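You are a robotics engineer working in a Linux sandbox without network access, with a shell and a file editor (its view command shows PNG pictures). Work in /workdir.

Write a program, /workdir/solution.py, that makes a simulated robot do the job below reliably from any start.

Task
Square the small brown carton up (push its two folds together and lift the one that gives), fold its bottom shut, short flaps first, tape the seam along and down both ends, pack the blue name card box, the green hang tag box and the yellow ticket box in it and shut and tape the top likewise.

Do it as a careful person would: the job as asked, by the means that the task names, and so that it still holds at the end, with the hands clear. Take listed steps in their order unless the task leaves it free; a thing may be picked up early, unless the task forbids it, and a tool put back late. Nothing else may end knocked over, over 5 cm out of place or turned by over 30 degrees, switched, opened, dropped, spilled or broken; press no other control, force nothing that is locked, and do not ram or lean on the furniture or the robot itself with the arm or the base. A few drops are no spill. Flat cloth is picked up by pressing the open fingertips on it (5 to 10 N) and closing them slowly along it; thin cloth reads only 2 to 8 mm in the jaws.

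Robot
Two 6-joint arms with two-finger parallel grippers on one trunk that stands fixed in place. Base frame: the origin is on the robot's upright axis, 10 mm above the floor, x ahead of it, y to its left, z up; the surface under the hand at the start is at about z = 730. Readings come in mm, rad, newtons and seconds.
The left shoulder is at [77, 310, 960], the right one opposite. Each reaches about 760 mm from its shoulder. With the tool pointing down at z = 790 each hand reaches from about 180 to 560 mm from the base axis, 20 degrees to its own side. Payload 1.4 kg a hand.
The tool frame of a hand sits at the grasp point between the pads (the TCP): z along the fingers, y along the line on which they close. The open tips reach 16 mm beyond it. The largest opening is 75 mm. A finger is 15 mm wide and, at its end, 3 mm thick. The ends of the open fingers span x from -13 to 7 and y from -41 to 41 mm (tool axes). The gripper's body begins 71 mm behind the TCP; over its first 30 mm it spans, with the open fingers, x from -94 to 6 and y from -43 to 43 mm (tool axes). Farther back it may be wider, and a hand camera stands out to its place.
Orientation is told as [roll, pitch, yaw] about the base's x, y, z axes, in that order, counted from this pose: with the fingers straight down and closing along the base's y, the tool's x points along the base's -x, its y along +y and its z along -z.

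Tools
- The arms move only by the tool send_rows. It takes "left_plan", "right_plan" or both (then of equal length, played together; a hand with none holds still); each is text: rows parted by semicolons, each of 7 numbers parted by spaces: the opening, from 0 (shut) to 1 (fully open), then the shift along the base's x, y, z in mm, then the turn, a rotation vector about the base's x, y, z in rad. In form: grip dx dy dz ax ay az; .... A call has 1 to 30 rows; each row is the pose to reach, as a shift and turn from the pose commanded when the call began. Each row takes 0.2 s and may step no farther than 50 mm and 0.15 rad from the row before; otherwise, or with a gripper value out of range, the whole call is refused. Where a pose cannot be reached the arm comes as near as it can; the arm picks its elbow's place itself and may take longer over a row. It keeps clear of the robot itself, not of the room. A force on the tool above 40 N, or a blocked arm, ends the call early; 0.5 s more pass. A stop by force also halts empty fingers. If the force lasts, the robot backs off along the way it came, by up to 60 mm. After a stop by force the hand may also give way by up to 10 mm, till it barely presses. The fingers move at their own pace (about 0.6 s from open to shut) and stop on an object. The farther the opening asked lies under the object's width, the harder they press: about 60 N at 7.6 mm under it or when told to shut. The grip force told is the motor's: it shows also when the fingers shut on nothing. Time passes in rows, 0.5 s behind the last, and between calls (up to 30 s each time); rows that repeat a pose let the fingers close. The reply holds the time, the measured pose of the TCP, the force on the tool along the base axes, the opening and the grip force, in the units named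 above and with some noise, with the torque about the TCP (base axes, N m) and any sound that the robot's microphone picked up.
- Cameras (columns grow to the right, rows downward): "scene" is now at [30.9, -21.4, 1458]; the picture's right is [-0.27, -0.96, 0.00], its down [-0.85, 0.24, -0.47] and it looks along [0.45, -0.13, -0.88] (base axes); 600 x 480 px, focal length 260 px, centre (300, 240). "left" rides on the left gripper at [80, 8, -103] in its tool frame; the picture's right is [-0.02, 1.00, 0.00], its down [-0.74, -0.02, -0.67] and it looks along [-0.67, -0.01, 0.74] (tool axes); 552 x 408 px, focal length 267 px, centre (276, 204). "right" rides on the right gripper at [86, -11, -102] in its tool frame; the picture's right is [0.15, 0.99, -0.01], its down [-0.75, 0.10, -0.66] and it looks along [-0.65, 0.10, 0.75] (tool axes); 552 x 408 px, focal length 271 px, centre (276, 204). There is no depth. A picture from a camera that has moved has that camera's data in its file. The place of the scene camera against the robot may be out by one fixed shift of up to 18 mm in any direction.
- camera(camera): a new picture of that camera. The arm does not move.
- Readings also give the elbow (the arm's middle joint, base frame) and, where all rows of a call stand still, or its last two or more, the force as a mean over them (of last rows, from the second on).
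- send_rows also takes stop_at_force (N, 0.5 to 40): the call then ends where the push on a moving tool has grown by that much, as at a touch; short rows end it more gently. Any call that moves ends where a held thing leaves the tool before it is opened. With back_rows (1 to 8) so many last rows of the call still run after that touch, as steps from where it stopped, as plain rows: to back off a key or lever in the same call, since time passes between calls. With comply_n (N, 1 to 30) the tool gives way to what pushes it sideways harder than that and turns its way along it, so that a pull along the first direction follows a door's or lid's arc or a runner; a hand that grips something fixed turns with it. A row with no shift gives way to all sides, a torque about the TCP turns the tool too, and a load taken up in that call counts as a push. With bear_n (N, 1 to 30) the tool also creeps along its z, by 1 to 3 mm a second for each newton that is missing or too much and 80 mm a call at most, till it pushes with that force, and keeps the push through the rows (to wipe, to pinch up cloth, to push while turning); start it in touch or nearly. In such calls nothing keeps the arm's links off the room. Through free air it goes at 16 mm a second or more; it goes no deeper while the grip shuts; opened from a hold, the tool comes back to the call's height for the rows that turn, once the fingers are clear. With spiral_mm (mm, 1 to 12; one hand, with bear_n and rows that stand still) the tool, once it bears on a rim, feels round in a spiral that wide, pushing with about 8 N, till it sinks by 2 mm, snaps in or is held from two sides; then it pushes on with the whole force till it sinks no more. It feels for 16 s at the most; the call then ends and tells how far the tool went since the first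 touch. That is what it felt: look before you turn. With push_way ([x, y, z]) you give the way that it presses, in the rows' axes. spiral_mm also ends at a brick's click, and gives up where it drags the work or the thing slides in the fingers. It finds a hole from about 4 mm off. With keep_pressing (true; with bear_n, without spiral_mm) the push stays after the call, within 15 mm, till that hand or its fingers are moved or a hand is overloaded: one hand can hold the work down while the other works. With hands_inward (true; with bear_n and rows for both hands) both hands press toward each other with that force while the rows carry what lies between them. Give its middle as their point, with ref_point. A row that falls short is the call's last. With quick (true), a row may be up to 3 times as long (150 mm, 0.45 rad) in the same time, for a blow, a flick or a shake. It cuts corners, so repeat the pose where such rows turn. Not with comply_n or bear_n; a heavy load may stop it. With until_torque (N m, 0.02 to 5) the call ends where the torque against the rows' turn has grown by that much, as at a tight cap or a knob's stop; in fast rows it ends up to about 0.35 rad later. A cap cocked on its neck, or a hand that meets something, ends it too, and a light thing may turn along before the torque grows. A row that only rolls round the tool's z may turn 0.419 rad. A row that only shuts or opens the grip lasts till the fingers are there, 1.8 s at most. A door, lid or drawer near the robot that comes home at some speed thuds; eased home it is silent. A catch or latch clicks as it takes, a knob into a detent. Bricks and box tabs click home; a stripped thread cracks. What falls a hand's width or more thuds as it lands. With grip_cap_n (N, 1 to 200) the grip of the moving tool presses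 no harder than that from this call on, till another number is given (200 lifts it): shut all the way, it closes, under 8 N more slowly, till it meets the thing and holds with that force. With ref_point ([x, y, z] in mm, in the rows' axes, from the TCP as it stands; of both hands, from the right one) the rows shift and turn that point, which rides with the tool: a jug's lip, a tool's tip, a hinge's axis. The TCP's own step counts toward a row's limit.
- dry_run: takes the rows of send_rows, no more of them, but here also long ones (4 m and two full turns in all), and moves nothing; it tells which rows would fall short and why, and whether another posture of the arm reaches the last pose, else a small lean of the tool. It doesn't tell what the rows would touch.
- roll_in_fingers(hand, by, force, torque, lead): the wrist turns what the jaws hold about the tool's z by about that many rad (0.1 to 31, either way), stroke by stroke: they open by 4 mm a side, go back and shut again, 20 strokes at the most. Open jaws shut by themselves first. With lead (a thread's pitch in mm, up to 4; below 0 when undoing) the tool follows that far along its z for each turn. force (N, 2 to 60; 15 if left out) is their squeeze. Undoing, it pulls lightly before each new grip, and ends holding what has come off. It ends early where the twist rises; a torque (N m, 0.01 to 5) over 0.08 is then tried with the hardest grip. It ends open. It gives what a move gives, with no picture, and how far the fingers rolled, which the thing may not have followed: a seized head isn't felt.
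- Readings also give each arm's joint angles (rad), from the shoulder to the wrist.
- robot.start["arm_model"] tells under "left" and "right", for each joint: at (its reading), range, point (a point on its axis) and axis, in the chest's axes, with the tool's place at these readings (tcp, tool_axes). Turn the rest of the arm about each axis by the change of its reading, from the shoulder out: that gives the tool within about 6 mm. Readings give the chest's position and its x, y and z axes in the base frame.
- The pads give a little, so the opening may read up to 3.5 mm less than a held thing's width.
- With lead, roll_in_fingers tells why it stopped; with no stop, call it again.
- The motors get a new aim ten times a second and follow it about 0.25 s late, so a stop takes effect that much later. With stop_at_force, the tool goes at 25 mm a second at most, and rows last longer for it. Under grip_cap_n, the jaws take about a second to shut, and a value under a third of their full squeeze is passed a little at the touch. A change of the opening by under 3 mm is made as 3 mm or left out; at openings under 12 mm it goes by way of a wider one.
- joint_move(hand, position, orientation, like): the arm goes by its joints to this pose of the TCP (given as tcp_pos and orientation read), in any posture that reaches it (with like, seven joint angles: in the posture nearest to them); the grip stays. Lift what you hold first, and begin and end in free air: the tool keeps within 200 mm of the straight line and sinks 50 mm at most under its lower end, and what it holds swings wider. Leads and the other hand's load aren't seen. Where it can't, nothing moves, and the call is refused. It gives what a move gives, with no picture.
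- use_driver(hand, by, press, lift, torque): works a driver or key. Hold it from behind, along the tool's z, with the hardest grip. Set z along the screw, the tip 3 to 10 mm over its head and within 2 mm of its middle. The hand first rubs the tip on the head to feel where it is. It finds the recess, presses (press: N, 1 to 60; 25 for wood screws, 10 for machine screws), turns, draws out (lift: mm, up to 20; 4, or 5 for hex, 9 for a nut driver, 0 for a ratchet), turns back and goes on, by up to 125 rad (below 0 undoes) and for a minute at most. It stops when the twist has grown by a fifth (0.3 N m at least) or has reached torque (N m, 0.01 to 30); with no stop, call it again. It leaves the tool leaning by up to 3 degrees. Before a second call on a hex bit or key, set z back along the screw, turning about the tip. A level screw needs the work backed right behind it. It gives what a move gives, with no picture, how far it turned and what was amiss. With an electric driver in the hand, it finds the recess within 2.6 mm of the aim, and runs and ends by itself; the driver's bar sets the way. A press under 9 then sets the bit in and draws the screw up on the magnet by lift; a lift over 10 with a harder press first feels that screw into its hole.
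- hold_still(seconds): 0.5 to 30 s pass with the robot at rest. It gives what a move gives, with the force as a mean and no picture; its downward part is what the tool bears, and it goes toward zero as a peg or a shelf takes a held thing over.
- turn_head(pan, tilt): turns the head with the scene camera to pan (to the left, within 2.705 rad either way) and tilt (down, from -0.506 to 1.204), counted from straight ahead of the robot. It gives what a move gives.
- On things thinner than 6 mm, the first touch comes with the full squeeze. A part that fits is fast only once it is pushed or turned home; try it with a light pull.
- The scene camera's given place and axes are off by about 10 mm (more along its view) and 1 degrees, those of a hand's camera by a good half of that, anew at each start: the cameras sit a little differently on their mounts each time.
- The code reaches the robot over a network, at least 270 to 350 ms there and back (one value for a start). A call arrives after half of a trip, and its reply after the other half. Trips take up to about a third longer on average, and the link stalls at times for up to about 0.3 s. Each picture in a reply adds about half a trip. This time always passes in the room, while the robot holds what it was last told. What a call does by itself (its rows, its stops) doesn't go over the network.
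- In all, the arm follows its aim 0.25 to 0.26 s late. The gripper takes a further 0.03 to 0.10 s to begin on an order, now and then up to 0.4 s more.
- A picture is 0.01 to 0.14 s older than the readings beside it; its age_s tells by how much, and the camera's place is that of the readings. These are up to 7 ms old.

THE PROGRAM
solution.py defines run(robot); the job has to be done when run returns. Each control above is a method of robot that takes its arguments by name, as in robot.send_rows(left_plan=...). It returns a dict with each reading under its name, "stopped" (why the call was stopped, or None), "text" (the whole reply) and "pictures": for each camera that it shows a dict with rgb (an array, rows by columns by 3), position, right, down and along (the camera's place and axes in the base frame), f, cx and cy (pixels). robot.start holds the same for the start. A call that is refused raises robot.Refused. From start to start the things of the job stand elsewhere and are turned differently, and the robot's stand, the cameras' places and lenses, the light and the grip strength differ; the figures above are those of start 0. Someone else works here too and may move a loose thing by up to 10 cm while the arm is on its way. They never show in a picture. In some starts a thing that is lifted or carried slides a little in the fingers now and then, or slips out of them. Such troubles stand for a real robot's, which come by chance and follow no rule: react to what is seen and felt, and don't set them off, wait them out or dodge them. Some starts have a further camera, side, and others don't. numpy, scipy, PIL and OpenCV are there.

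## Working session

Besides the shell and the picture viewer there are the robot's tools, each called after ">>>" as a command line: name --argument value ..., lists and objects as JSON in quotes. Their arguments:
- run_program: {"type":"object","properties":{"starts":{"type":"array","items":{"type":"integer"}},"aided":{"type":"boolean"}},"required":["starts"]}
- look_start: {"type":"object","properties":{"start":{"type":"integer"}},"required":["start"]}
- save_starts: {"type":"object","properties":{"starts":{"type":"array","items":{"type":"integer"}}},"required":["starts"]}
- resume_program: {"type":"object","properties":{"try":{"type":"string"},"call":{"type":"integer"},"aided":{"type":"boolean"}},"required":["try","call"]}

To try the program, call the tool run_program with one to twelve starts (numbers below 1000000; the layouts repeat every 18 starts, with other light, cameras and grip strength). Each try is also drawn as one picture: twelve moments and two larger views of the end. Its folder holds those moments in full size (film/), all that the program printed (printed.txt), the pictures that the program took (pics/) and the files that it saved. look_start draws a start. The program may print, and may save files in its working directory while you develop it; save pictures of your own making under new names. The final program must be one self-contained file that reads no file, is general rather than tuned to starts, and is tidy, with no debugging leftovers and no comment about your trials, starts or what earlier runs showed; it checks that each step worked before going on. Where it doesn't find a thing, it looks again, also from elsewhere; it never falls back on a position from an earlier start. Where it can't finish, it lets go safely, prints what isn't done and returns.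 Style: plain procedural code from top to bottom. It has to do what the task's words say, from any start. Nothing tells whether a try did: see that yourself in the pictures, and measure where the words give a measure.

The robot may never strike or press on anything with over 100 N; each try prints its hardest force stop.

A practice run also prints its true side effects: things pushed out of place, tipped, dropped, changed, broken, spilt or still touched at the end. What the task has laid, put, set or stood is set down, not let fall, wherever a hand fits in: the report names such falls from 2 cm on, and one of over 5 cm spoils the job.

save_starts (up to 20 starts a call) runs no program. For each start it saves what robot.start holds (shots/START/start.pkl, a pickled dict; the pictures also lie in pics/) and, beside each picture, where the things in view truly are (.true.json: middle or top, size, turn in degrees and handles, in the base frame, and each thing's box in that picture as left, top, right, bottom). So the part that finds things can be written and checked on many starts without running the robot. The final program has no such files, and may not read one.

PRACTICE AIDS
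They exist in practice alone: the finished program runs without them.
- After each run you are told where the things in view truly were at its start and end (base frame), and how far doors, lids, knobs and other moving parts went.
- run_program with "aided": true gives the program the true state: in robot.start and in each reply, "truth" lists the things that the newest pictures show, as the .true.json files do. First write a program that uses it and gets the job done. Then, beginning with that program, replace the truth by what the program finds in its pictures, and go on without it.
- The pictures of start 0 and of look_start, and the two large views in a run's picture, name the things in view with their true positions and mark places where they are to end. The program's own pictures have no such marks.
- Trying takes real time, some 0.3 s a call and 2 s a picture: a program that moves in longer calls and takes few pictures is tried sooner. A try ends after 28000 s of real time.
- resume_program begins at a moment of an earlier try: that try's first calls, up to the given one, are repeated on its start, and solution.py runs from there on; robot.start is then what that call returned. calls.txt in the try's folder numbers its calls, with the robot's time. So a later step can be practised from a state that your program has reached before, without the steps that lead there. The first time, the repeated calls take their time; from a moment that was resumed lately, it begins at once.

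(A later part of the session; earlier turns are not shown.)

>>> run_program --starts '[73,74,75,76,77,81,82,83,85,86,87,88]' --aided true

```text
start 73: the program ran to its end; ended at 1639 s after 675 calls; force stops 0; side effects: none; picture: runs/099_start73/film.png
truly, at the start (base frame, mm): blue name card box middle [674.0, 186.0, 747.0], turned -142.0 degrees; small brown carton inside top [379.0, -122.0, 805.0], turned -74.0 degrees; green hang tag box middle [417.0, 88.0, 747.0], turned -115.0 degrees; yellow ticket box middle [682.0, 11.0, 747.0], turned 146.0 degrees; small brown carton left bottom flap middle [331.0, -94.0, 740.0], turned to 0.0 degrees (shut 90.0, open 0.0); small brown carton front bottom flap middle [339.0, -134.0, 733.0], turned to 0.0 degrees (shut 90.0, open 0.0); small brown carton left wall middle [405.0, -72.0, 740.0], turned to 2.0 degrees (shut 90.0, open 0.0); small brown carton back bottom flap middle [378.0, -268.0, 742.0], turned to 0.0 degrees (shut 90.0, open 0.0); small brown carton back wall middle [456.0, -245.0, 742.0], turned to 178.0 degrees (shut 90.0, open 0.0); small brown carton left top flap middle [480.0, -50.0, 740.0], turned to 0.0 degrees (shut 90.0, open 0.0); small brown carton front top flap middle [495.0, -87.0, 733.0], turned to 0.0 degrees (shut 90.0, open 0.0); small brown carton back top flap middle [534.0, -222.0, 742.0], turned to 0.0 degrees (shut 90.0, open 0.0); pink sample pad middle [356.0, 848.0, 747.0], turned -87.0 degrees; purple sample pad middle [441.0, 852.0, 747.0], turned -87.0 degrees; pad rest middle [483.0, 854.0, 738.0], turned -87.0 degrees; green sample pad middle [525.0, 856.0, 747.0], turned -87.0 degrees
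truly, at the end (base frame, mm): small brown carton middle [443.0, 108.0, 779.0], turned -8.0 degrees
truly, parts that move: small brown carton left bottom flap turns from 90 (shut) to 0 (open) degrees: 0 at the start, 0 to 159.2 on the way, 89.7 at the end; small brown carton front bottom flap turns from 90 (shut) to 0 (open) degrees: 0 at the start, -4.6 to 90.3 on the way, 90 at the end; small brown carton left wall turns from 90 (shut) to 0 (open) degrees: 2 at the start, 2 to 135 on the way, 87.2 at the end; small brown carton back bottom flap turns from 90 (shut) to 0 (open) degrees: 0 at the start, -4.5 to 90.4 on the way, 90.2 at the end; small brown carton back wall turns from 90 (shut) to 0 (open) degrees: 178 at the start, 45 to 178 on the way, 92.8 at the end; small brown carton left top flap turns from 90 (shut) to 0 (open) degrees: 0 at the start, -2.1 to 155.6 on the way, 90.1 at the end; small brown carton front top flap turns from 90 (shut) to 0 (open) degrees: 0 at the start, -1.6 to 90.4 on the way, 90.4 at the end; small brown carton back top flap turns from 90 (shut) to 0 (open) degrees: 0 at the start, -1.9 to 90.3 on the way, 90.3 at the end

start 74: the program ran to its end; ended at 1608 s after 645 calls; force stops 0; side effects: none; picture: runs/099_start74/film.png
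truly, at the start (base frame, mm): small brown carton middle [357.0, -120.0, 735.0], turned -75.0 degrees; blue name card box middle [359.0, 54.0, 750.0], turned -6.0 degrees; small brown carton inside top [319.0, -131.0, 807.0], turned -75.0 degrees; green hang tag box middle [301.0, 190.0, 750.0], turned 82.0 degrees; yellow ticket box middle [467.0, 122.0, 750.0], turned 165.0 degrees; small brown carton left wall middle [347.0, -82.0, 742.0], turned to 2.0 degrees (shut 90.0, open 0.0); small brown carton front bottom flap middle [279.0, -142.0, 735.0], turned to 0.0 degrees (shut 90.0, open 0.0); small brown carton back wall middle [394.0, -255.0, 744.0], turned to 178.0 degrees (shut 90.0, open 0.0); small brown carton front top flap middle [436.0, -99.0, 735.0], turned to 0.0 degrees (shut 90.0, open 0.0); small brown carton left bottom flap middle [272.0, -102.0, 742.0], turned to 0.0 degrees (shut 90.0, open 0.0); small brown carton left top flap middle [421.0, -61.0, 742.0], turned to 0.0 degrees (shut 90.0, open 0.0); small brown carton back bottom flap middle [316.0, -277.0, 744.0], turned to 0.0 degrees (shut 90.0, open 0.0); small brown carton back top flap middle [473.0, -234.0, 744.0], turned to 0.0 degrees (shut 90.0, open 0.0); leaflet middle [680.0, -180.0, 866.0], turned -84.0 degrees; red tape gun middle [486.0, -526.0, 763.0], turned -41.0 degrees
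truly, at the end (base frame, mm): small brown carton middle [443.0, 169.0, 781.0], turned -8.0 degrees; red tape gun middle [483.0, -520.0, 763.0], turned -41.0 degrees; small brown carton left top flap middle [361.0, 109.0, 823.0], turned to 90.1 degrees (shut 90.0, open 0.0); small brown carton front top flap middle [439.0, 133.0, 826.0], turned to 90.3 degrees (shut 90.0, open 0.0)
truly, parts that move: small brown carton left wall turns from 90 (shut) to 0 (open) degrees: 2 at the start, 2 to 135 on the way, 87.8 at the end; small brown carton front bottom flap turns from 90 (shut) to 0 (open) degrees: 0 at the start, -3.4 to 90.3 on the way, 90.2 at the end; small brown carton back wall turns from 90 (shut) to 0 (open) degrees: 178 at the start, 45 to 178 on the way, 92.2 at the end; small brown carton front top flap turns from 90 (shut) to 0 (open) degrees: 0 at the start, -1.7 to 90.3 on the way, 90.3 at the end; small brown carton left bottom flap turns from 90 (shut) to 0 (open) degrees: 0 at the start, 0 to 159 on the way, 89.7 at the end; small brown carton left top flap turns from 90 (shut) to 0 (open) degrees: 0 at the start, -2.1 to 155.6 on the way, 90.1 at the end; small brown carton back bottom flap turns from 90 (shut) to 0 (open) degrees: 0 at the start, -3.1 to 90.4 on the way, 90.2 at the end; small brown carton back top flap turns from 90 (shut) to 0 (open) degrees: 0 at the start, -2.4 to 90.3 on the way, 90.3 at the end

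start 75: the program ran to its end; ended at 1712 s after 710 calls; force stops 0; side effects: none; picture: runs/099_start75/film.png
truly, at the start (base frame, mm): small brown carton middle [438.0, -61.0, 740.0], turned 18.0 degrees; blue name card box middle [524.0, 152.0, 756.0], turned 93.0 degrees; small brown carton inside top [450.0, -98.0, 812.0], turned 18.0 degrees; green hang tag box middle [353.0, 124.0, 756.0], turned 104.0 degrees; yellow ticket box middle [678.0, 163.0, 756.0], turned -123.0 degrees; small brown carton left wall middle [400.0, -73.0, 747.0], turned to 2.0 degrees (shut 90.0, open 0.0); small brown carton left bottom flap middle [423.0, -147.0, 747.0], turned to 0.0 degrees (shut 90.0, open 0.0); small brown carton left top flap middle [376.0, 1.0, 747.0], turned to 0.0 degrees (shut 90.0, open 0.0); small brown carton front bottom flap middle [463.0, -138.0, 740.0], turned to 0.0 degrees (shut 90.0, open 0.0); small brown carton front top flap middle [413.0, 17.0, 740.0], turned to 0.0 degrees (shut 90.0, open 0.0); small brown carton back top flap middle [546.0, 60.0, 749.0], turned to 0.0 degrees (shut 90.0, open 0.0); small brown carton back wall middle [571.0, -18.0, 749.0], turned to 178.0 degrees (shut 90.0, open 0.0); small brown carton back bottom flap middle [596.0, -95.0, 749.0], turned to 0.0 degrees (shut 90.0, open 0.0)
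truly, at the end (base frame, mm): small brown carton middle [447.0, 129.0, 786.0], turned -6.0 degrees; red tape gun middle [578.0, -464.0, 767.0], turned -23.0 degrees
truly, parts that move: small brown carton left wall turns from 90 (shut) to 0 (open) degrees: 2 at the start, 2 to 135 on the way, 87.2 at the end; small brown carton left bottom flap turns from 90 (shut) to 0 (open) degrees: 0 at the start, 0 to 157 on the way, 89.7 at the end; small brown carton left top flap turns from 90 (shut) to 0 (open) degrees: 0 at the start, -2.3 to 154 on the way, 90.1 at the end; small brown carton front bottom flap turns from 90 (shut) to 0 (open) degrees: 0 at the start, -4.4 to 90.3 on the way, 90.2 at the end; small brown carton front top flap turns from 90 (shut) to 0 (open) degrees: 0 at the start, -3 to 90.4 on the way, 90.4 at the end; small brown carton back top flap turns from 90 (shut) to 0 (open) degrees: 0 at the start, -2.1 to 90.3 on the way, 90.3 at the end; small brown carton back wall turns from 90 (shut) to 0 (open) degrees: 178 at the start, 45 to 178 on the way, 92.8 at the end; small brown carton back bottom flap turns from 90 (shut) to 0 (open) degrees: 0 at the start, -3.7 to 90.4 on the way, 90.2 at the end

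start 76: the program ran to its end; ended at 1705 s after 686 calls; force stops 0; side effects: none; picture: runs/099_start76/film.png
truly, at the start (base frame, mm): small brown carton middle [332.0, -135.0, 739.0], turned -93.0 degrees; blue name card box middle [216.0, 116.0, 753.0], turned -56.0 degrees; small brown carton inside top [293.0, -133.0, 810.0], turned -93.0 degrees; green hang tag box middle [467.0, 127.0, 753.0], turned -155.0 degrees; yellow ticket box middle [349.0, 198.0, 753.0], turned 151.0 degrees; small brown carton left bottom flap middle [257.0, -91.0, 745.0], turned to 0.0 degrees (shut 90.0, open 0.0); small brown carton left wall middle [334.0, -95.0, 745.0], turned to 2.0 degrees (shut 90.0, open 0.0); small brown carton front bottom flap middle [251.0, -131.0, 739.0], turned to 0.0 degrees (shut 90.0, open 0.0); small brown carton left top flap middle [412.0, -100.0, 745.0], turned to 0.0 degrees (shut 90.0, open 0.0); small brown carton front top flap middle [413.0, -140.0, 739.0], turned to 0.0 degrees (shut 90.0, open 0.0); small brown carton back wall middle [324.0, -275.0, 747.0], turned to 178.0 degrees (shut 90.0, open 0.0); small brown carton back bottom flap middle [243.0, -270.0, 747.0], turned to 0.0 degrees (shut 90.0, open 0.0); small brown carton back top flap middle [405.0, -280.0, 747.0], turned to 0.0 degrees (shut 90.0, open 0.0); leaflet middle [698.0, -227.0, 870.0], turned -92.0 degrees
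truly, at the end (base frame, mm): small brown carton middle [448.0, 159.0, 784.0], turned -11.0 degrees; red tape gun middle [333.0, -545.0, 766.0], turned 6.0 degrees; small brown carton left top flap middle [361.0, 104.0, 826.0], turned to 90.1 degrees (shut 90.0, open 0.0); small brown carton front top flap middle [440.0, 124.0, 830.0], turned to 90.4 degrees (shut 90.0, open 0.0)
truly, parts that move: small brown carton left bottom flap turns from 90 (shut) to 0 (open) degrees: 0 at the start, 0 to 157.2 on the way, 89.7 at the end; small brown carton left wall turns from 90 (shut) to 0 (open) degrees: 2 at the start, 2 to 135 on the way, 88 at the end; small brown carton front bottom flap turns from 90 (shut) to 0 (open) degrees: 0 at the start, -4.2 to 90.4 on the way, 90 at the end; small brown carton left top flap turns from 90 (shut) to 0 (open) degrees: 0 at the start, -2.2 to 155.3 on the way, 90.1 at the end; small brown carton front top flap turns from 90 (shut) to 0 (open) degrees: 0 at the start, -2.1 to 90.4 on the way, 90.4 at the end; small brown carton back wall turns from 90 (shut) to 0 (open) degrees: 178 at the start, 45 to 178 on the way, 92 at the end; small brown carton back bottom flap turns from 90 (shut) to 0 (open) degrees: 0 at the start, -4.3 to 90.4 on the way, 90 at the end; small brown carton back top flap turns from 90 (shut) to 0 (open) degrees: 0 at the start, -1.9 to 90.4 on the way, 90.3 at the end

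start 77: the program ran to its end; ended at 1410 s after 501 calls; force stops 0; side effects: none; picture: runs/099_start77/film.png
truly, at the start (base frame, mm): small brown carton middle [422.0, -135.0, 738.0], turned -49.0 degrees; blue name card box middle [534.0, 209.0, 753.0], turned 8.0 degrees; small brown carton inside top [392.0, -161.0, 810.0], turned -49.0 degrees; green hang tag box middle [350.0, 74.0, 753.0], turned -4.0 degrees; yellow ticket box middle [378.0, 202.0, 753.0], turned 178.0 degrees; small brown carton left bottom flap middle [337.0, -155.0, 744.0], turned to 0.0 degrees (shut 90.0, open 0.0); small brown carton left wall middle [396.0, -105.0, 744.0], turned to 2.0 degrees (shut 90.0, open 0.0); small brown carton front bottom flap middle [360.0, -188.0, 738.0], turned to 0.0 degrees (shut 90.0, open 0.0); small brown carton left top flap middle [454.0, -54.0, 744.0], turned to 0.0 degrees (shut 90.0, open 0.0); small brown carton front top flap middle [483.0, -82.0, 738.0], turned to 0.0 degrees (shut 90.0, open 0.0); small brown carton back bottom flap middle [451.0, -294.0, 747.0], turned to 0.0 degrees (shut 90.0, open 0.0); small brown carton back wall middle [513.0, -241.0, 747.0], turned to 178.0 degrees (shut 90.0, open 0.0); small brown carton back top flap middle [575.0, -188.0, 747.0], turned to 0.0 degrees (shut 90.0, open 0.0)
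truly, at the end (base frame, mm): blue name card box middle [538.0, 246.0, 753.0], turned -6.0 degrees; small brown carton inside top [424.0, 38.0, 892.0], turned 3.0 degrees; green hang tag box middle [344.0, 366.0, 753.0], turned 14.0 degrees; yellow ticket box middle [388.0, 260.0, 753.0], turned 174.0 degrees; red tape gun middle [622.0, -253.0, 765.0], turned -64.0 degrees; small brown carton right top flap middle [539.0, 43.0, 775.0], turned to -0.0 degrees (shut 90.0, open 0.0); small brown carton right bottom flap middle [503.0, 43.0, 895.0], turned to 88.7 degrees (shut 90.0, open 0.0); small brown carton front bottom flap middle [426.0, -5.0, 920.0], turned to 52.9 degrees (shut 90.0, open 0.0); leaflet middle [814.0, -70.0, 869.0], turned -83.0 degrees; small brown carton back bottom flap middle [428.0, 82.0, 920.0], turned to 52.8 degrees (shut 90.0, open 0.0); small brown carton left bottom flap middle [351.0, 33.0, 895.0], turned to 88.7 degrees (shut 90.0, open 0.0); small brown carton left wall middle [315.0, 33.0, 853.0], turned to 87.2 degrees (shut 90.0, open 0.0); small brown carton left top flap middle [315.0, 33.0, 775.0], turned to 0.0 degrees (shut 90.0, open 0.0)
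truly, parts that move: small brown carton left bottom flap turns from 90 (shut) to 0 (open) degrees: 0 at the start, 0 to 158 on the way, 88.7 at the end; small brown carton left wall turns from 90 (shut) to 0 (open) degrees: 2 at the start, 2 to 135 on the way, 87.2 at the end; small brown carton front bottom flap turns from 90 (shut) to 0 (open) degrees: 0 at the start, -3.4 to 90.3 on the way, 52.9 at the end; small brown carton left top flap turns from 90 (shut) to 0 (open) degrees: 0 at the start, 0 to 0 on the way, 0 at the end; small brown carton front top flap turns from 90 (shut) to 0 (open) degrees: 0 at the start, -1.6 to 4 on the way, 0.7 at the end; small brown carton back bottom flap turns from 90 (shut) to 0 (open) degrees: 0 at the start, -3.6 to 90.3 on the way, 52.8 at the end; small brown carton back wall turns from 90 (shut) to 0 (open) degrees: 178 at the start, 45 to 178 on the way, 92.8 at the end; small brown carton back top flap turns from 90 (shut) to 0 (open) degrees: 0 at the start, -0.8 to 2.5 on the way, 0.8 at the end

start 81: the program ran to its end; ended at 1268 s after 519 calls; force stops 0; side effects: none; picture: runs/099_start81/film.png
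truly, at the start (base frame, mm): blue name card box middle [612.0, -72.0, 754.0], turned -65.0 degrees; small brown carton inside top [341.0, -234.0, 809.0], turned -93.0 degrees; green hang tag box middle [375.0, -29.0, 754.0], turned -94.0 degrees; yellow ticket box middle [490.0, -11.0, 754.0], turned -97.0 degrees; small brown carton front bottom flap middle [300.0, -232.0, 737.0], turned to 0.0 degrees (shut 90.0, open 0.0); small brown carton left bottom flap middle [306.0, -192.0, 744.0], turned to 0.0 degrees (shut 90.0, open 0.0); small brown carton left wall middle [383.0, -196.0, 744.0], turned to 2.0 degrees (shut 90.0, open 0.0); small brown carton back bottom flap middle [292.0, -371.0, 746.0], turned to 0.0 degrees (shut 90.0, open 0.0); small brown carton back wall middle [373.0, -376.0, 746.0], turned to 178.0 degrees (shut 90.0, open 0.0); small brown carton left top flap middle [460.0, -200.0, 744.0], turned to 0.0 degrees (shut 90.0, open 0.0); small brown carton front top flap middle [462.0, -240.0, 737.0], turned to 0.0 degrees (shut 90.0, open 0.0); small brown carton back top flap middle [454.0, -380.0, 746.0], turned to 0.0 degrees (shut 90.0, open 0.0); pink sample pad middle [483.0, 763.0, 751.0], turned -96.0 degrees; purple sample pad middle [564.0, 754.0, 751.0], turned -96.0 degrees; pad rest middle [605.0, 750.0, 742.0], turned -96.0 degrees
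truly, at the end (base frame, mm): small brown carton middle [489.0, 12.0, 783.0], turned -92.0 degrees; blue name card box middle [612.0, -72.0, 754.0], turned -65.0 degrees; green hang tag box middle [383.0, 234.0, 754.0], turned -10.0 degrees; yellow ticket box middle [499.0, 233.0, 754.0], turned -7.0 degrees; red tape gun middle [430.0, -658.0, 764.0], turned 21.0 degrees; small brown carton left top flap middle [420.0, 123.0, 860.0], turned to 1.1 degrees (shut 90.0, open 0.0)
truly, parts that move: small brown carton front bottom flap turns from 90 (shut) to 0 (open) degrees: 0 at the start, -4 to 90.3 on the way, 90.2 at the end; small brown carton left bottom flap turns from 90 (shut) to 0 (open) degrees: 0 at the start, 0 to 159.3 on the way, 90 at the end; small brown carton left wall turns from 90 (shut) to 0 (open) degrees: 2 at the start, 2 to 135 on the way, 87.9 at the end; small brown carton back bottom flap turns from 90 (shut) to 0 (open) degrees: 0 at the start, -3.8 to 90.4 on the way, 90.3 at the end; small brown carton back wall turns from 90 (shut) to 0 (open) degrees: 178 at the start, 45 to 178 on the way, 92.1 at the end; small brown carton left top flap turns from 90 (shut) to 0 (open) degrees: 0 at the start, -2.1 to 5 on the way, 1.1 at the end; small brown carton front top flap turns from 90 (shut) to 0 (open) degrees: 0 at the start, -1.1 to 2.3 on the way, 0.2 at the end; small brown carton back top flap turns from 90 (shut) to 0 (open) degrees: 0 at the start, -0.9 to 2.2 on the way, 0.8 at the end

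start 82: the program ran to its end; ended at 1689 s after 648 calls; force stops 0; side effects: none; picture: runs/099_start82/film.png
truly, at the start (base frame, mm): blue name card box middle [427.0, 174.0, 753.0], turned -113.0 degrees; small brown carton inside top [425.0, -19.0, 808.0], turned 164.0 degrees; green hang tag box middle [230.0, 212.0, 753.0], turned 32.0 degrees; yellow ticket box middle [344.0, 302.0, 753.0], turned -26.0 degrees; small brown carton back wall middle [280.0, -19.0, 745.0], turned to 178.0 degrees (shut 90.0, open 0.0); small brown carton back top flap middle [258.0, -98.0, 745.0], turned to 0.0 degrees (shut 90.0, open 0.0); small brown carton back bottom flap middle [302.0, 59.0, 745.0], turned to 0.0 degrees (shut 90.0, open 0.0); small brown carton right bottom flap middle [262.0, 66.0, 739.0], turned to -0.0 degrees (shut 90.0, open 0.0); small brown carton front top flap middle [393.0, -135.0, 737.0], turned to 0.0 degrees (shut 90.0, open 0.0); small brown carton left wall middle [453.0, -68.0, 743.0], turned to 2.0 degrees (shut 90.0, open 0.0); small brown carton left top flap middle [433.0, -142.0, 743.0], turned to 0.0 degrees (shut 90.0, open 0.0); small brown carton front bottom flap middle [437.0, 21.0, 737.0], turned to 0.0 degrees (shut 90.0, open 0.0); small brown carton left bottom flap middle [474.0, 7.0, 743.0], turned to 0.0 degrees (shut 90.0, open 0.0); leaflet middle [693.0, 11.0, 868.0], turned -83.0 degrees
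truly, at the end (base frame, mm): small brown carton middle [438.0, -23.0, 782.0], turned -28.0 degrees; red tape gun middle [452.0, -442.0, 764.0], turned -60.0 degrees; small brown carton back wall middle [375.0, -152.0, 782.0], turned to 91.7 degrees (shut 90.0, open 0.0); small brown carton back top flap middle [392.0, -120.0, 828.0], turned to 90.3 degrees (shut 90.0, open 0.0)
truly, parts that move: small brown carton back wall turns from 90 (shut) to 0 (open) degrees: 178 at the start, 45 to 178 on the way, 91.7 at the end; small brown carton back top flap turns from 90 (shut) to 0 (open) degrees: 0 at the start, -1.5 to 90.4 on the way, 90.3 at the end; small brown carton back bottom flap turns from 90 (shut) to 0 (open) degrees: 0 at the start, -4.6 to 90.4 on the way, 90 at the end; small brown carton right bottom flap turns from 90 (shut) to 0 (open) degrees: -0 at the start, -0.1 to 152.8 on the way, 89.7 at the end; small brown carton front top flap turns from 90 (shut) to 0 (open) degrees: 0 at the start, -2 to 90.4 on the way, 90.4 at the end; small brown carton left wall turns from 90 (shut) to 0 (open) degrees: 2 at the start, 2 to 135 on the way, 88.3 at the end; small brown carton left top flap turns from 90 (shut) to 0 (open) degrees: 0 at the start, -2.2 to 156 on the way, 90.1 at the end; small brown carton front bottom flap turns from 90 (shut) to 0 (open) degrees: 0 at the start, -5 to 90.3 on the way, 90 at the end

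start 83: the program ran to its end; ended at 2529 s after 827 calls; force stops 0; side effects: none; picture: runs/099_start83/film.png
truly, at the start (base frame, mm): small brown carton middle [416.0, -164.0, 744.0], turned -85.0 degrees; blue name card box middle [357.0, 25.0, 761.0], turned -24.0 degrees; small brown carton inside top [376.0, -168.0, 816.0], turned -85.0 degrees; green hang tag box middle [495.0, 44.0, 761.0], turned 36.0 degrees; yellow ticket box middle [656.0, 61.0, 761.0], turned -112.0 degrees; small brown carton back bottom flap middle [347.0, -311.0, 753.0], turned to 0.0 degrees (shut 90.0, open 0.0); small brown carton back wall middle [428.0, -303.0, 753.0], turned to 178.0 degrees (shut 90.0, open 0.0); small brown carton front bottom flap middle [335.0, -171.0, 744.0], turned to 0.0 degrees (shut 90.0, open 0.0); small brown carton left bottom flap middle [335.0, -131.0, 751.0], turned to 0.0 degrees (shut 90.0, open 0.0); small brown carton left wall middle [412.0, -124.0, 751.0], turned to 2.0 degrees (shut 90.0, open 0.0); small brown carton back top flap middle [509.0, -296.0, 753.0], turned to 0.0 degrees (shut 90.0, open 0.0); small brown carton front top flap middle [497.0, -157.0, 744.0], turned to 0.0 degrees (shut 90.0, open 0.0); small brown carton left top flap middle [489.0, -117.0, 751.0], turned to 0.0 degrees (shut 90.0, open 0.0); red tape gun middle [457.0, -535.0, 772.0], turned -6.0 degrees
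truly, at the end (base frame, mm): small brown carton middle [502.0, 15.0, 790.0], turned -93.0 degrees; blue name card box middle [471.0, 18.0, 768.0], turned -91.0 degrees; yellow ticket box middle [656.0, 61.0, 761.0], turned -112.0 degrees; small brown carton back top flap middle [358.0, 16.0, 871.0], turned to -0.1 degrees (shut 90.0, open 0.0); small brown carton back wall middle [358.0, 16.0, 790.0], turned to 92.8 degrees (shut 90.0, open 0.0); small brown carton right top flap middle [424.0, -96.0, 867.0], turned to 0.5 degrees (shut 90.0, open 0.0); small brown carton right wall middle [424.0, -96.0, 790.0], turned to 87.2 degrees (shut 90.0, open 0.0); small brown carton left top flap middle [436.0, 127.0, 867.0], turned to 1.1 degrees (shut 90.0, open 0.0); small brown carton front top flap middle [502.0, 15.0, 871.0], turned to -0.1 degrees (shut 90.0, open 0.0); small brown carton right bottom flap middle [425.0, -60.0, 748.0], turned to 89.9 degrees (shut 90.0, open 0.0); small brown carton left wall middle [436.0, 127.0, 790.0], turned to 87.2 degrees (shut 90.0, open 0.0); red tape gun middle [441.0, -555.0, 772.0], turned 25.0 degrees
truly, parts that move: small brown carton back bottom flap turns from 90 (shut) to 0 (open) degrees: 0 at the start, -4 to 90.4 on the way, 90.2 at the end; small brown carton back wall turns from 90 (shut) to 0 (open) degrees: 178 at the start, 45 to 178 on the way, 92.8 at the end; small brown carton front bottom flap turns from 90 (shut) to 0 (open) degrees: 0 at the start, -4 to 90.4 on the way, 90.2 at the end; small brown carton left bottom flap turns from 90 (shut) to 0 (open) degrees: 0 at the start, 0 to 157.9 on the way, 89.9 at the end; small brown carton left wall turns from 90 (shut) to 0 (open) degrees: 2 at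 the start, 2 to 135 on the way, 87.2 at the end; small brown carton back top flap turns from 90 (shut) to 0 (open) degrees: 0 at the start, -1.7 to 2.3 on the way, -0.1 at the end; small brown carton front top flap turns from 90 (shut) to 0 (open) degrees: 0 at the start, -1.5 to 8.8 on the way, -0.1 at the end; small brown carton left top flap turns from 90 (shut) to 0 (open) degrees: 0 at the start, -1.9 to 5.2 on the way, 1.1 at the end

start 85: the program ran to its end; ended at 1144 s after 449 calls; force stops 0; side effects: order tags is still touched; picture: runs/099_start85/film.png
truly, at the start (base frame, mm): small brown carton middle [268.0, -211.0, 742.0], turned -65.0 degrees; blue name card box middle [500.0, -56.0, 756.0], turned -17.0 degrees; small brown carton inside top [232.0, -228.0, 814.0], turned -65.0 degrees; green hang tag box middle [214.0, 105.0, 756.0], turned -149.0 degrees; yellow ticket box middle [347.0, 18.0, 756.0], turned -123.0 degrees; small brown carton back wall middle [328.0, -338.0, 751.0], turned to 178.0 degrees (shut 90.0, open 0.0); small brown carton left wall middle [251.0, -175.0, 749.0], turned to 2.0 degrees (shut 90.0, open 0.0); small brown carton back bottom flap middle [254.0, -372.0, 751.0], turned to 0.0 degrees (shut 90.0, open 0.0); small brown carton front bottom flap middle [194.0, -246.0, 742.0], turned to 0.0 degrees (shut 90.0, open 0.0); small brown carton back top flap middle [401.0, -303.0, 751.0], turned to 0.0 degrees (shut 90.0, open 0.0); small brown carton front top flap middle [342.0, -177.0, 742.0], turned to 0.0 degrees (shut 90.0, open 0.0); small brown carton left bottom flap middle [181.0, -208.0, 749.0], turned to 0.0 degrees (shut 90.0, open 0.0); small brown carton left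 top flap middle [321.0, -142.0, 749.0], turned to 0.0 degrees (shut 90.0, open 0.0); red tape gun middle [385.0, -640.0, 770.0], turned 32.0 degrees; leaflet middle [696.0, -351.0, 873.0], turned -93.0 degrees
truly, at the end (base frame, mm): small brown carton middle [544.0, 8.0, 788.0], turned -117.0 degrees; blue name card box middle [509.0, 21.0, 764.0], turned -118.0 degrees; green hang tag box middle [312.0, 163.0, 827.0], turned -149.0 degrees; yellow ticket box middle [358.0, 261.0, 756.0], turned -6.0 degrees; small brown carton back top flap middle [414.0, 69.0, 869.0], turned to 1.5 degrees (shut 90.0, open 0.0); small brown carton back wall middle [413.0, 69.0, 788.0], turned to 92.4 degrees (shut 90.0, open 0.0); small brown carton back bottom flap middle [445.0, 53.0, 742.0], turned to 90.2 degrees (shut 90.0, open 0.0); small brown carton left top flap middle [529.0, 138.0, 865.0], turned to 1.1 degrees (shut 90.0, open 0.0); small brown carton left wall middle [529.0, 138.0, 788.0], turned to 87.6 degrees (shut 90.0, open 0.0); small brown carton left bottom flap middle [514.0, 106.0, 746.0], turned to 89.9 degrees (shut 90.0, open 0.0); small brown carton right bottom flap middle [442.0, -28.0, 746.0], turned to 89.9 degrees (shut 90.0, open 0.0); small brown carton right top flap middle [428.0, -61.0, 865.0], turned to 0.1 degrees (shut 90.0, open 0.0); small brown carton right wall middle [427.0, -61.0, 788.0], turned to 87.6 degrees (shut 90.0, open 0.0); small brown carton front top flap middle [544.0, 9.0, 869.0], turned to 0.0 degrees (shut 90.0, open 0.0); red tape gun middle [385.0, -640.0, 770.0], turned 31.0 degrees
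truly, parts that move: small brown carton back wall turns from 90 (shut) to 0 (open) degrees: 178 at the start, 45 to 178 on the way, 92.4 at the end; small brown carton left wall turns from 90 (shut) to 0 (open) degrees: 2 at the start, 2 to 135 on the way, 87.6 at the end; small brown carton back bottom flap turns from 90 (shut) to 0 (open) degrees: 0 at the start, -3.8 to 90.4 on the way, 90.2 at the end; small brown carton front bottom flap turns from 90 (shut) to 0 (open) degrees: 0 at the start, -4.1 to 90.4 on the way, 90.2 at the end; small brown carton back top flap turns from 90 (shut) to 0 (open) degrees: 0 at the start, -1.2 to 2.8 on the way, 1.5 at the end; small brown carton front top flap turns from 90 (shut) to 0 (open) degrees: 0 at the start, -1.4 to 3.2 on the way, 0 at the end; small brown carton left bottom flap turns from 90 (shut) to 0 (open) degrees: 0 at the start, 0 to 142.2 on the way, 89.9 at the end; small brown carton left top flap turns from 90 (shut) to 0 (open) degrees: 0 at the start, -1.8 to 4.5 on the way, 1.1 at the end

start 86: the program ran to its end; ended at 1482 s after 706 calls; force stops 0; side effects: order tickets on the floor; small carton is still touched; small carton left is still touched; small carton left bottom is still touched; order gun is still touched; small carton back bottom is still touched; picture: runs/099_start86/film.png
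truly, at the start (base frame, mm): blue name card box middle [530.0, -48.0, 767.0], turned 75.0 degrees; small brown carton inside top [495.0, -238.0, 822.0], turned -115.0 degrees; green hang tag box middle [654.0, 31.0, 767.0], turned -136.0 degrees; yellow ticket box middle [401.0, 11.0, 767.0], turned 100.0 degrees; small brown carton back bottom flap middle [399.0, -348.0, 759.0], turned to 0.0 degrees (shut 90.0, open 0.0); small brown carton front bottom flap middle [458.0, -220.0, 750.0], turned to 0.0 degrees (shut 90.0, open 0.0); small brown carton left bottom flap middle [478.0, -186.0, 756.0], turned to 0.0 degrees (shut 90.0, open 0.0); small brown carton back wall middle [473.0, -381.0, 759.0], turned to 178.0 degrees (shut 90.0, open 0.0); small brown carton left wall middle [548.0, -218.0, 756.0], turned to 2.0 degrees (shut 90.0, open 0.0); small brown carton back top flap middle [547.0, -415.0, 759.0], turned to 0.0 degrees (shut 90.0, open 0.0); small brown carton front top flap middle [605.0, -288.0, 750.0], turned to 0.0 degrees (shut 90.0, open 0.0); small brown carton left top flap middle [619.0, -250.0, 756.0], turned to 0.0 degrees (shut 90.0, open 0.0)
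truly, at the end (base frame, mm): small brown carton middle [276.0, 14.0, 860.0], turned -13.0 degrees; blue name card box middle [533.0, 240.0, 767.0], turned 174.0 degrees; green hang tag box middle [654.0, 31.0, 767.0], turned -136.0 degrees; small brown carton back top flap middle [336.0, 154.0, 794.0], turned to -0.1 degrees (shut 90.0, open 0.0); small brown carton right bottom flap middle [352.0, 64.0, 984.0], turned to -5.2 degrees (shut 90.0, open 0.0); red tape gun middle [418.0, -17.0, 933.0], turned -45.0 degrees; small brown carton left top flap middle [226.0, 106.0, 743.0], turned to -0.1 degrees (shut 90.0, open 0.0); small brown carton right wall middle [384.0, 62.0, 914.0], turned to 92.7 degrees (shut 90.0, open 0.0); small brown carton back wall middle [299.0, 156.0, 866.0], turned to 87.3 degrees (shut 90.0, open 0.0); small brown carton back bottom flap middle [293.0, 150.0, 875.0], turned to 169.6 degrees (shut 90.0, open 0.0); small brown carton left wall middle [190.0, 108.0, 812.0], turned to 92.7 degrees (shut 90.0, open 0.0); small brown carton front top flap middle [313.0, 9.0, 787.0], turned to -3.8 degrees (shut 90.0, open 0.0); small brown carton front bottom flap middle [273.0, 35.0, 876.0], turned to 145.0 degrees (shut 90.0, open 0.0); small brown carton left bottom flap middle [199.0, 104.0, 872.0], turned to 78.5 degrees (shut 90.0, open 0.0); small brown carton right top flap middle [407.0, 62.0, 841.0], turned to 21.4 degrees (shut 90.0, open 0.0)
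truly, parts that move: small brown carton back bottom flap turns from 90 (shut) to 0 (open) degrees: 0 at the start, -0.7 to 172 on the way, 169.6 at the end; small brown carton front bottom flap turns from 90 (shut) to 0 (open) degrees: 0 at the start, -1.1 to 150.1 on the way, 145 at the end; small brown carton left bottom flap turns from 90 (shut) to 0 (open) degrees: 0 at the start, -11.5 to 81.9 on the way, 78.5 at the end; small brown carton back wall turns from 90 (shut) to 0 (open) degrees: 178 at the start, 45 to 178 on the way, 87.3 at the end; small brown carton left wall turns from 90 (shut) to 0 (open) degrees: 2 at the start, 2 to 135 on the way, 92.7 at the end; small brown carton back top flap turns from 90 (shut) to 0 (open) degrees: 0 at the start, -0.4 to 4.6 on the way, -0.1 at the end; small brown carton front top flap turns from 90 (shut) to 0 (open) degrees: 0 at the start, -3.8 to 3.4 on the way, -3.8 at the end; small brown carton left top flap turns from 90 (shut) to 0 (open) degrees: 0 at the start, -0.3 to 0 on the way, -0.1 at the end

start 87: the program ran to its end; ended at 1070 s after 440 calls; force stops 0; side effects: none; picture: runs/099_start87/film.png
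truly, at the start (base frame, mm): small brown carton middle [428.0, -238.0, 743.0], turned -18.0 degrees; blue name card box middle [346.0, 56.0, 758.0], turned 31.0 degrees; small brown carton inside top [416.0, -276.0, 815.0], turned -18.0 degrees; green hang tag box middle [474.0, -10.0, 758.0], turned -110.0 degrees; yellow ticket box middle [631.0, -115.0, 758.0], turned 129.0 degrees; small brown carton left bottom flap middle [367.0, -300.0, 749.0], turned to 0.0 degrees (shut 90.0, open 0.0); small brown carton left wall middle [390.0, -226.0, 749.0], turned to 2.0 degrees (shut 90.0, open 0.0); small brown carton front bottom flap middle [404.0, -316.0, 743.0], turned to 0.0 degrees (shut 90.0, open 0.0); small brown carton left top flap middle [413.0, -152.0, 749.0], turned to 0.0 degrees (shut 90.0, open 0.0); small brown carton front top flap middle [453.0, -160.0, 743.0], turned to 0.0 degrees (shut 90.0, open 0.0); small brown carton back bottom flap middle [537.0, -358.0, 752.0], turned to 0.0 degrees (shut 90.0, open 0.0); small brown carton back wall middle [562.0, -280.0, 752.0], turned to 178.0 degrees (shut 90.0, open 0.0); small brown carton back top flap middle [586.0, -203.0, 752.0], turned to 0.0 degrees (shut 90.0, open 0.0); small brown carton right top flap middle [623.0, -218.0, 745.0], turned to -0.0 degrees (shut 90.0, open 0.0); red tape gun middle [438.0, -609.0, 770.0], turned -27.0 degrees
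truly, at the end (base frame, mm): small brown carton middle [490.0, 6.0, 789.0], turned -91.0 degrees; blue name card box middle [459.0, 9.0, 765.0], turned 89.0 degrees; yellow ticket box middle [631.0, -115.0, 758.0], turned 129.0 degrees; red tape gun middle [422.0, -621.0, 770.0], turned 18.0 degrees; small brown carton left top flap middle [420.0, 116.0, 866.0], turned to 1.1 degrees (shut 90.0, open 0.0); small brown carton right top flap middle [415.0, -107.0, 866.0], turned to 1.2 degrees (shut 90.0, open 0.0)
truly, parts that move: small brown carton left bottom flap turns from 90 (shut) to 0 (open) degrees: 0 at the start, 0 to 159.9 on the way, 89.9 at the end; small brown carton left wall turns from 90 (shut) to 0 (open) degrees: 2 at the start, 2 to 135 on the way, 87.2 at the end; small brown carton front bottom flap turns from 90 (shut) to 0 (open) degrees: 0 at the start, -3 to 90.3 on the way, 90.2 at the end; small brown carton left top flap turns from 90 (shut) to 0 (open) degrees: 0 at the start, -2.1 to 4 on the way, 1.1 at the end; small brown carton front top flap turns from 90 (shut) to 0 (open) degrees: 0 at the start, -1.3 to 3 on the way, -0.1 at the end; small brown carton back bottom flap turns from 90 (shut) to 0 (open) degrees: 0 at the start, -2.8 to 90.4 on the way, 90.2 at the end; small brown carton back wall turns from 90 (shut) to 0 (open) degrees: 178 at the start, 45 to 178 on the way, 92.8 at the end; small brown carton back top flap turns from 90 (shut) to 0 (open) degrees: 0 at the start, -2 to 2.4 on the way, -1.5 at the end

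start 88: the program ran to its end; ended at 1724 s after 715 calls; force stops 0; side effects: none; picture: runs/099_start88/film.png
truly, at the start (base frame, mm): small brown carton middle [424.0, -162.0, 750.0], turned -85.0 degrees; blue name card box middle [404.0, 37.0, 764.0], turned -4.0 degrees; small brown carton inside top [385.0, -165.0, 821.0], turned -85.0 degrees; green hang tag box middle [636.0, 88.0, 764.0], turned 57.0 degrees; yellow ticket box middle [509.0, 126.0, 764.0], turned 92.0 degrees; small brown carton left bottom flap middle [344.0, -128.0, 756.0], turned to 0.0 degrees (shut 90.0, open 0.0); small brown carton front bottom flap middle [343.0, -169.0, 750.0], turned to 0.0 degrees (shut 90.0, open 0.0); small brown carton left wall middle [421.0, -122.0, 756.0], turned to 2.0 degrees (shut 90.0, open 0.0); small brown carton back bottom flap middle [356.0, -308.0, 758.0], turned to 0.0 degrees (shut 90.0, open 0.0); small brown carton left top flap middle [498.0, -115.0, 756.0], turned to 0.0 degrees (shut 90.0, open 0.0); small brown carton back wall middle [437.0, -301.0, 758.0], turned to 178.0 degrees (shut 90.0, open 0.0); small brown carton front top flap middle [505.0, -155.0, 750.0], turned to 0.0 degrees (shut 90.0, open 0.0); small brown carton back top flap middle [518.0, -294.0, 758.0], turned to 0.0 degrees (shut 90.0, open 0.0)
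truly, at the end (base frame, mm): small brown carton middle [440.0, 108.0, 795.0], turned -6.0 degrees
truly, parts that move: small brown carton left bottom flap turns from 90 (shut) to 0 (open) degrees: 0 at the start, 0 to 158.9 on the way, 89.7 at the end; small brown carton front bottom flap turns from 90 (shut) to 0 (open) degrees: 0 at the start, -3.5 to 90.4 on the way, 90 at the end; small brown carton left wall turns from 90 (shut) to 0 (open) degrees: 2 at the start, 2 to 135 on the way, 87.4 at the end; small brown carton back bottom flap turns from 90 (shut) to 0 (open) degrees: 0 at the start, -4.2 to 90.4 on the way, 90.2 at the end; small brown carton left top flap turns from 90 (shut) to 0 (open) degrees: 0 at the start, -1.9 to 155.4 on the way, 90 at the end; small brown carton back wall turns from 90 (shut) to 0 (open) degrees: 178 at the start, 45 to 178 on the way, 92.6 at the end; small brown carton front top flap turns from 90 (shut) to 0 (open) degrees: 0 at the start, -1.8 to 90.4 on the way, 90.4 at the end; small brown carton back top flap turns from 90 (shut) to 0 (open) degrees: 0 at the start, -1.8 to 90.4 on the way, 90.3 at the end
```

```bash
cd /workdir; for d in runs/099_start*; do echo "== $d $(grep STEP $d/out.txt|tail -1)"; grep -E "TROUBLE|FAILED|DONE" $d/out.txt|cut -c1-190 | head -6; done
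```

```text
== runs/099_start73 STEP 15 putting the tape gun back call 656 t 1596.8 cpu 55
DONE call 675 t 1639.2
== runs/099_start74 STEP 15 putting the tape gun back call 624 t 1551.7 cpu 60
DONE call 645 t 1607.4
== runs/099_start75 STEP 15 putting the tape gun back call 691 t 1658.6 cpu 62
DONE call 710 t 1711.4
== runs/099_start76 STEP 15 putting the tape gun back call 666 t 1650.8 cpu 61
DONE call 686 t 1704.4
== runs/099_start77 STEP 7 taping the bottom call 243 t 636.4 cpu 37
TROUBLE 283 Failed('the tape gun has slipped out of the hand') roll:2054<tape_far_end:2139<tape_seam:2172<shut_and_tape:2202<carry_out:2347 
TROUBLE 355 Failed('the tape gun cannot be picked up') take_gun:2005<shut_and_tape:2200<carry_out:2347 
TROUBLE 426 Failed('the tape gun cannot be picked up') take_gun:2005<shut_and_tape:2200<carry_out:2347 
TROUBLE 497 Failed('the tape gun cannot be picked up') take_gun:2005<shut_and_tape:2200<carry_out:2347 
FAILED 498 Failed('taping the bottom') steps:2440<main:2531<run:2450
== runs/099_start81 STEP 9 packing the blue name card box call 488 t 1215.0 cpu 66
TROUBLE 491 Failed('the left arm does not reach where it has to') travel:454<sweep_box:1365<pack_box:2236<pack:2268<carry_out:2347 
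TROUBLE 499 Failed('the left arm does not reach where it has to') travel:454<sweep_box:1365<pack_box:2236<pack:2268<carry_out:2347 
TROUBLE 507 Failed('the left arm does not reach where it has to') travel:454<sweep_box:1365<pack_box:2236<pack:2268<carry_out:2347 
TROUBLE 515 Failed('the left arm does not reach where it has to') travel:454<sweep_box:1365<pack_box:2236<pack:2268<carry_out:2347 
FAILED 516 Failed('packing the blue name card box') steps:2440<main:2531<run:2450
== runs/099_start82 STEP 15 putting the tape gun back call 628 t 1634.9 cpu 66
DONE call 648 t 1689.1
== runs/099_start83 STEP 11 packing the yellow ticket box call 493 t 1304.3 cpu 62
TROUBLE 631 Failed('the yellow ticket box does not get into the carton') pack:2269<carry_out:2347 
TROUBLE 672 Failed('the left arm is held up on its way') travel:465<sweep_box:1365<pack_box:2236<pack:2268<carry_out:2347 
TROUBLE 796 Failed('the left arm is held up on its way') travel:465<sweep_box:1365<pack_box:2236<pack:2268<carry_out:2347 
TROUBLE 823 Failed('the left arm is held up on its way') travel:465<sweep_box:1365<pack_box:2236<pack:2268<carry_out:2347 
FAILED 824 Failed('packing the yellow ticket box') steps:2440<main:2531<run:2450
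== runs/099_start85 STEP 10 packing the green hang tag box call 364 t 915.3 cpu 38
TROUBLE 383 Failed('the carton has been moved') check_carton:1284<pack_box:2247<pack:2268<carry_out:2347 
TROUBLE 405 Failed('the left arm does not reach where it has to') travel:454<pack_box:2246<pack:2268<carry_out:2347 
TROUBLE 425 Failed('the left arm does not reach where it has to') travel:454<pack_box:2246<pack:2268<carry_out:2347 
TROUBLE 445 Failed('the left arm does not reach where it has to') travel:454<pack_box:2246<pack:2268<carry_out:2347 
FAILED 446 Failed('packing the green hang tag box') steps:2440<main:2531<run:2450
== runs/099_start86 STEP 7 taping the bottom call 269 t 724.2 cpu 39
TROUBLE 475 Failed('the tape does not stick on the far end') tape_far_end:2144<tape_seam:2172<shut_and_tape:2202<carry_out:2347 
TROUBLE 500 Failed('the right arm is held up on its way') travel:465<carry_carton:1645<bring_carton:1701<shut_and_tape:2199<carry_out:2347 
TROUBLE 520 Failed('the right arm is held up on its way') travel:465<carry_carton:1645<bring_carton:1701<shut_and_tape:2199<carry_out:2347 
TROUBLE 702 Failed('the tape does not stick on the far end') tape_far_end:2144<tape_seam:2172<shut_and_tape:2202<carry_out:2347 
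FAILED 703 Failed('taping the bottom') steps:2440<main:2531<run:2450
== runs/099_start87 STEP 11 packing the yellow ticket box call 409 t 1017.2 cpu 43
TROUBLE 412 Failed('the left arm does not reach where it has to') travel:454<sweep_box:1365<pack_box:2236<pack:2268<carry_out:2347 
TROUBLE 420 Failed('the left arm does not reach where it has to') travel:454<sweep_box:1365<pack_box:2236<pack:2268<carry_out:2347 
TROUBLE 428 Failed('the left arm does not reach where it has to') travel:454<sweep_box:1365<pack_box:2236<pack:2268<carry_out:2347 
TROUBLE 436 Failed('the left arm does not reach where it has to') travel:454<sweep_box:1365<pack_box:2236<pack:2268<carry_out:2347 
FAILED 437 Failed('packing the yellow ticket box') steps:2440<main:2531<run:2450
== runs/099_start88 STEP 15 putting the tape gun back call 695 t 1683.4 cpu 67
DONE call 715 t 1723.6
```

```bash
cd /workdir; for s in 81:9 83:11 87:11; do awk "/STEP ${s#*:} /,0" runs/099_start${s%:*}/out.txt | cut -c1-150 | head -7; done; awk '/STEP 10/,0' runs/099_start85/out.txt | cut -c1-170 | head -14; echo; grep -v "^  meas.* s " runs/099_start86/out.txt | cut -c1-170 | sed -n '4,62p'
```

```text
STEP 9 packing the blue name card box call 488 t 1215.0 cpu 66
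SWEEP_BOX 491
   easiest sweep_box<pack_box left -32
TROUBLE 491 Failed('the left arm does not reach where it has to') travel:454<sweep_box:1365<pack_box:2236<pack:2268<carry_out:2347 
SEE 497 TOP_UP [413 24] yaw 89 sh 78 0.66  | C[489 12 783] y-92 t90
SWEEP_BOX 499
   easiest sweep_box<pack_box left -32
STEP 11 packing the yellow ticket box call 493 t 1304.3 cpu 62
  meas 495 l yellow NO 0.04 [0 0] 0 off [-656 -61] -68 t0
  meas 501 l yellow NO 0.09 [0 0] 0 off [-656 -61] -68 t0
SWEEP_BOX 501
   easiest sweep_box<pack_box left -1
NOTE 504 sweep_box<pack_box ["left hand out of reach, : row 24 (row 24: the arm would meet the robot's body; short by 8.0 mm and 0.0 rad)"] [-51 8 150
LIMIT 504 sweep_box<pack_box left [89 81 22 65 74 -1]
STEP 11 packing the yellow ticket box call 409 t 1017.2 cpu 43
SWEEP_BOX 412
   easiest sweep_box<pack_box left -55
TROUBLE 412 Failed('the left arm does not reach where it has to') travel:454<sweep_box:1365<pack_box:2236<pack:2268<carry_out:2347 
SEE 418 TOP_UP [417 8] yaw 88 sh 87 0.73  | C[490 6 789] y-91 t90
  meas 419 s blue NO 0.00 [464 12] 90 off [5 3] 1 t0
  meas 419 s green NO 0.00 [0 0] 0 off [-384 -4] -89 t0
STEP 10 packing the green hang tag box call 364 t 915.3 cpu 38
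  meas 366 l green ok 0.81 [199 102] 29 off [-15 -3] -2 t0
   easiest pack_box<pack left -19
   easiest move_box<pack_box left -6
DRAG 366 green hang tag box [199 102] [506 240]
  meas 372 l green ok 0.62 [300 159] 30 off [-11 0] -1 t0
  meas 374 l green ok 0.84 [300 157] 31 off [-11 -2] -0 t0
TAKE 380 green True 54.6
TROUBLE 383 Failed('the carton has been moved') check_carton:1284<pack_box:2247<pack:2268<carry_out:2347 
LIMIT 387 free_hands<carry_out left [107 62 -11 -7 71 69]
LIMIT 389 travel<set_down left [81 74 -2 2 71 10]
SEE 394 TOP_UP [470 33] yaw 62 sh 86 0.70  | C[544 8 788] y-117 t90
  meas 395 s blue NO 0.00 [506 18] 60 off [-3 -3] -2 t0
  meas 398 l green ok 0.75 [297 161] 30 off [-12 -1] -1 t0

STEP 1 making room call 32 t 94.1 cpu 11
T [427 26] [-6 0]
T [455 46] [-7 2]
  meas 35 l blue ok 0.67 [526 -53] 75 off [-4 -5] -0 t0
   easiest move_box<clear_boxes left -17
DRAG 35 blue name card box [526 -53] [530 240]
  meas 43 l blue ok 0.78 [530 56] 76 off [1 -2] -0 t0
   easiest move_box<clear_boxes left 7
  meas 45 l blue ok 0.84 [529 53] 75 off [0 -5] -1 t0
TAKE 52 blue True 55.8
  meas 62 l yellow NO 0.18 [0 0] 0 off [-401 -11] 80 t0
  meas 64 l yellow NO 0.29 [266 -6] 90 off [-135 -17] -10 t0
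  meas 66 l yellow ok 0.74 [408 5] 99 off [7 -6] -1 t0
  meas 68 l yellow ok 0.87 [399 8] 99 off [-2 -3] -1 t0
TAKE 68 yellow False 74.8
STEP 2 laying the flat carton ready call 70 t 206.6 cpu 24
SEE 71 LYING [501 -316] yaw -115 sh 2 0.66  | sh=2
   easiest slide_flat_carton<carry_out left -0
SEE 82 LYING [437 -187] yaw -113 sh 2 0.65  | sh=2
SEE 91 LYING [410 -144] yaw -98 sh 2 0.50  | sh=2
STEP 3 squaring the carton up call 91 t 271.9 cpu 25
RAISE_FOLD 91
SEE 110 LYING [405 -149] yaw -97 sh 4 0.60  | sh=2
SEE 111 LYING [405 -149] yaw -97 sh 4 0.64  | sh=2
RAISE_FOLD 111
SEE 132 LYING [399 -193] yaw -92 sh 4 0.59  | sh=2
SEE 133 LYING [398 -193] yaw -92 sh 4 0.54  | sh=2
SEE 142 LYING [413 -140] yaw -100 sh 4 0.63  | sh=2
RAISE_FOLD 142
GIVES 156 True 0.66 0.29 span 342.5 z [-3 52] sh=20
SEE 164 LYING [428 -91] yaw -98 sh 82 0.66  | 
STEP 4 standing it bottom up call 164 t 466.8 cpu 31
CARRY_CARTON 164
SEE 177 BOTTOM_UP [456 -6] yaw -89 sh 89 0.50  | C[382 -4 865] y-89 t90
CARRY_CARTON 177
SEE 187 BOTTOM_UP [415 3] yaw -90 sh 76 0.48  | C[343 23 865] y-90 t90 sh=85
STEP 5 folding the short bottom flaps call 187 t 531.6 cpu 33
  check 190 push_short_flaps 0.17
## 214 pushed True [2 2 5][1 1 -7] [3 -7 31][5 -6 -25] C[364 46 877] y-91 t89 bt=3 ft=-2 lb=-5 rb=-4 sh=85
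NOTE 216 push_short_flaps<fold_short_flaps ['heard: thud']
SEE 219 BOTTOM_UP [423 38] yaw -93 sh 86 0.42  | C[356 48 865] y-88 t90 sh=84
STEP 6 folding the long bottom flaps call 219 t 585.7 cpu 34
CARRY_CARTON 219
SEE 230 BOTTOM_UP [428 21] yaw -4 sh 75 0.38  | C[413 -48 865] y-5 t90
BEND_LONG_FLAP 230
SEE 240 BOTTOM_UP [427 20] yaw -4 sh 75 0.41  | 
BEND_LONG_FLAP 240
SEE 250 BOTTOM_UP [431 10] yaw -3 sh 82 0.61  | C[416 -57 865] y-4 t90
## 265 pushed True [-6 6 -16][-0 -0 -9] [-2 -5 -17][-0 0 -11] bb=108 bt=2 fb=114 sh=87
SEE 269 BOTTOM_UP [430 7] yaw -3 sh 85 0.54  | C[424 -61 865] y-4 t90
STEP 7 taping the bottom call 269 t 724.2 cpu 39
  meas 271 r tape ok 0.47 [611 -619] -39 off [-2 3] 1 t0
  meas 273 r tape ok 0.42 [612 -619] -39 off [-1 3] 1 t0
GUN 279 (-72, 34, -1) 21.8
  meas 284 r tape ok 0.52 [542 -545] -94 off [2 3] 1 t0
  meas 286 r tape ok 0.56 [540 -544] -95 off [-0 4] 0 t0
GUN 294 (-52, 12, 1) 21.8
## 306 pushed True [-13 10 -11][1 -0 -9] C[423 -61 865] y-4 t90 bb=99 fb=99 sh=87
  land False 367 f-101,-61 -70,-56 -63,-50 -62,-48 -60,-43 -59,-41 -58,-38 -57,-33 -57,-31 -55,-26 -54,-26 -54,-24 -52,-21 -52,-17 f-50,10 -50,-12 -50,-33 -48,-31 -47,-31
```

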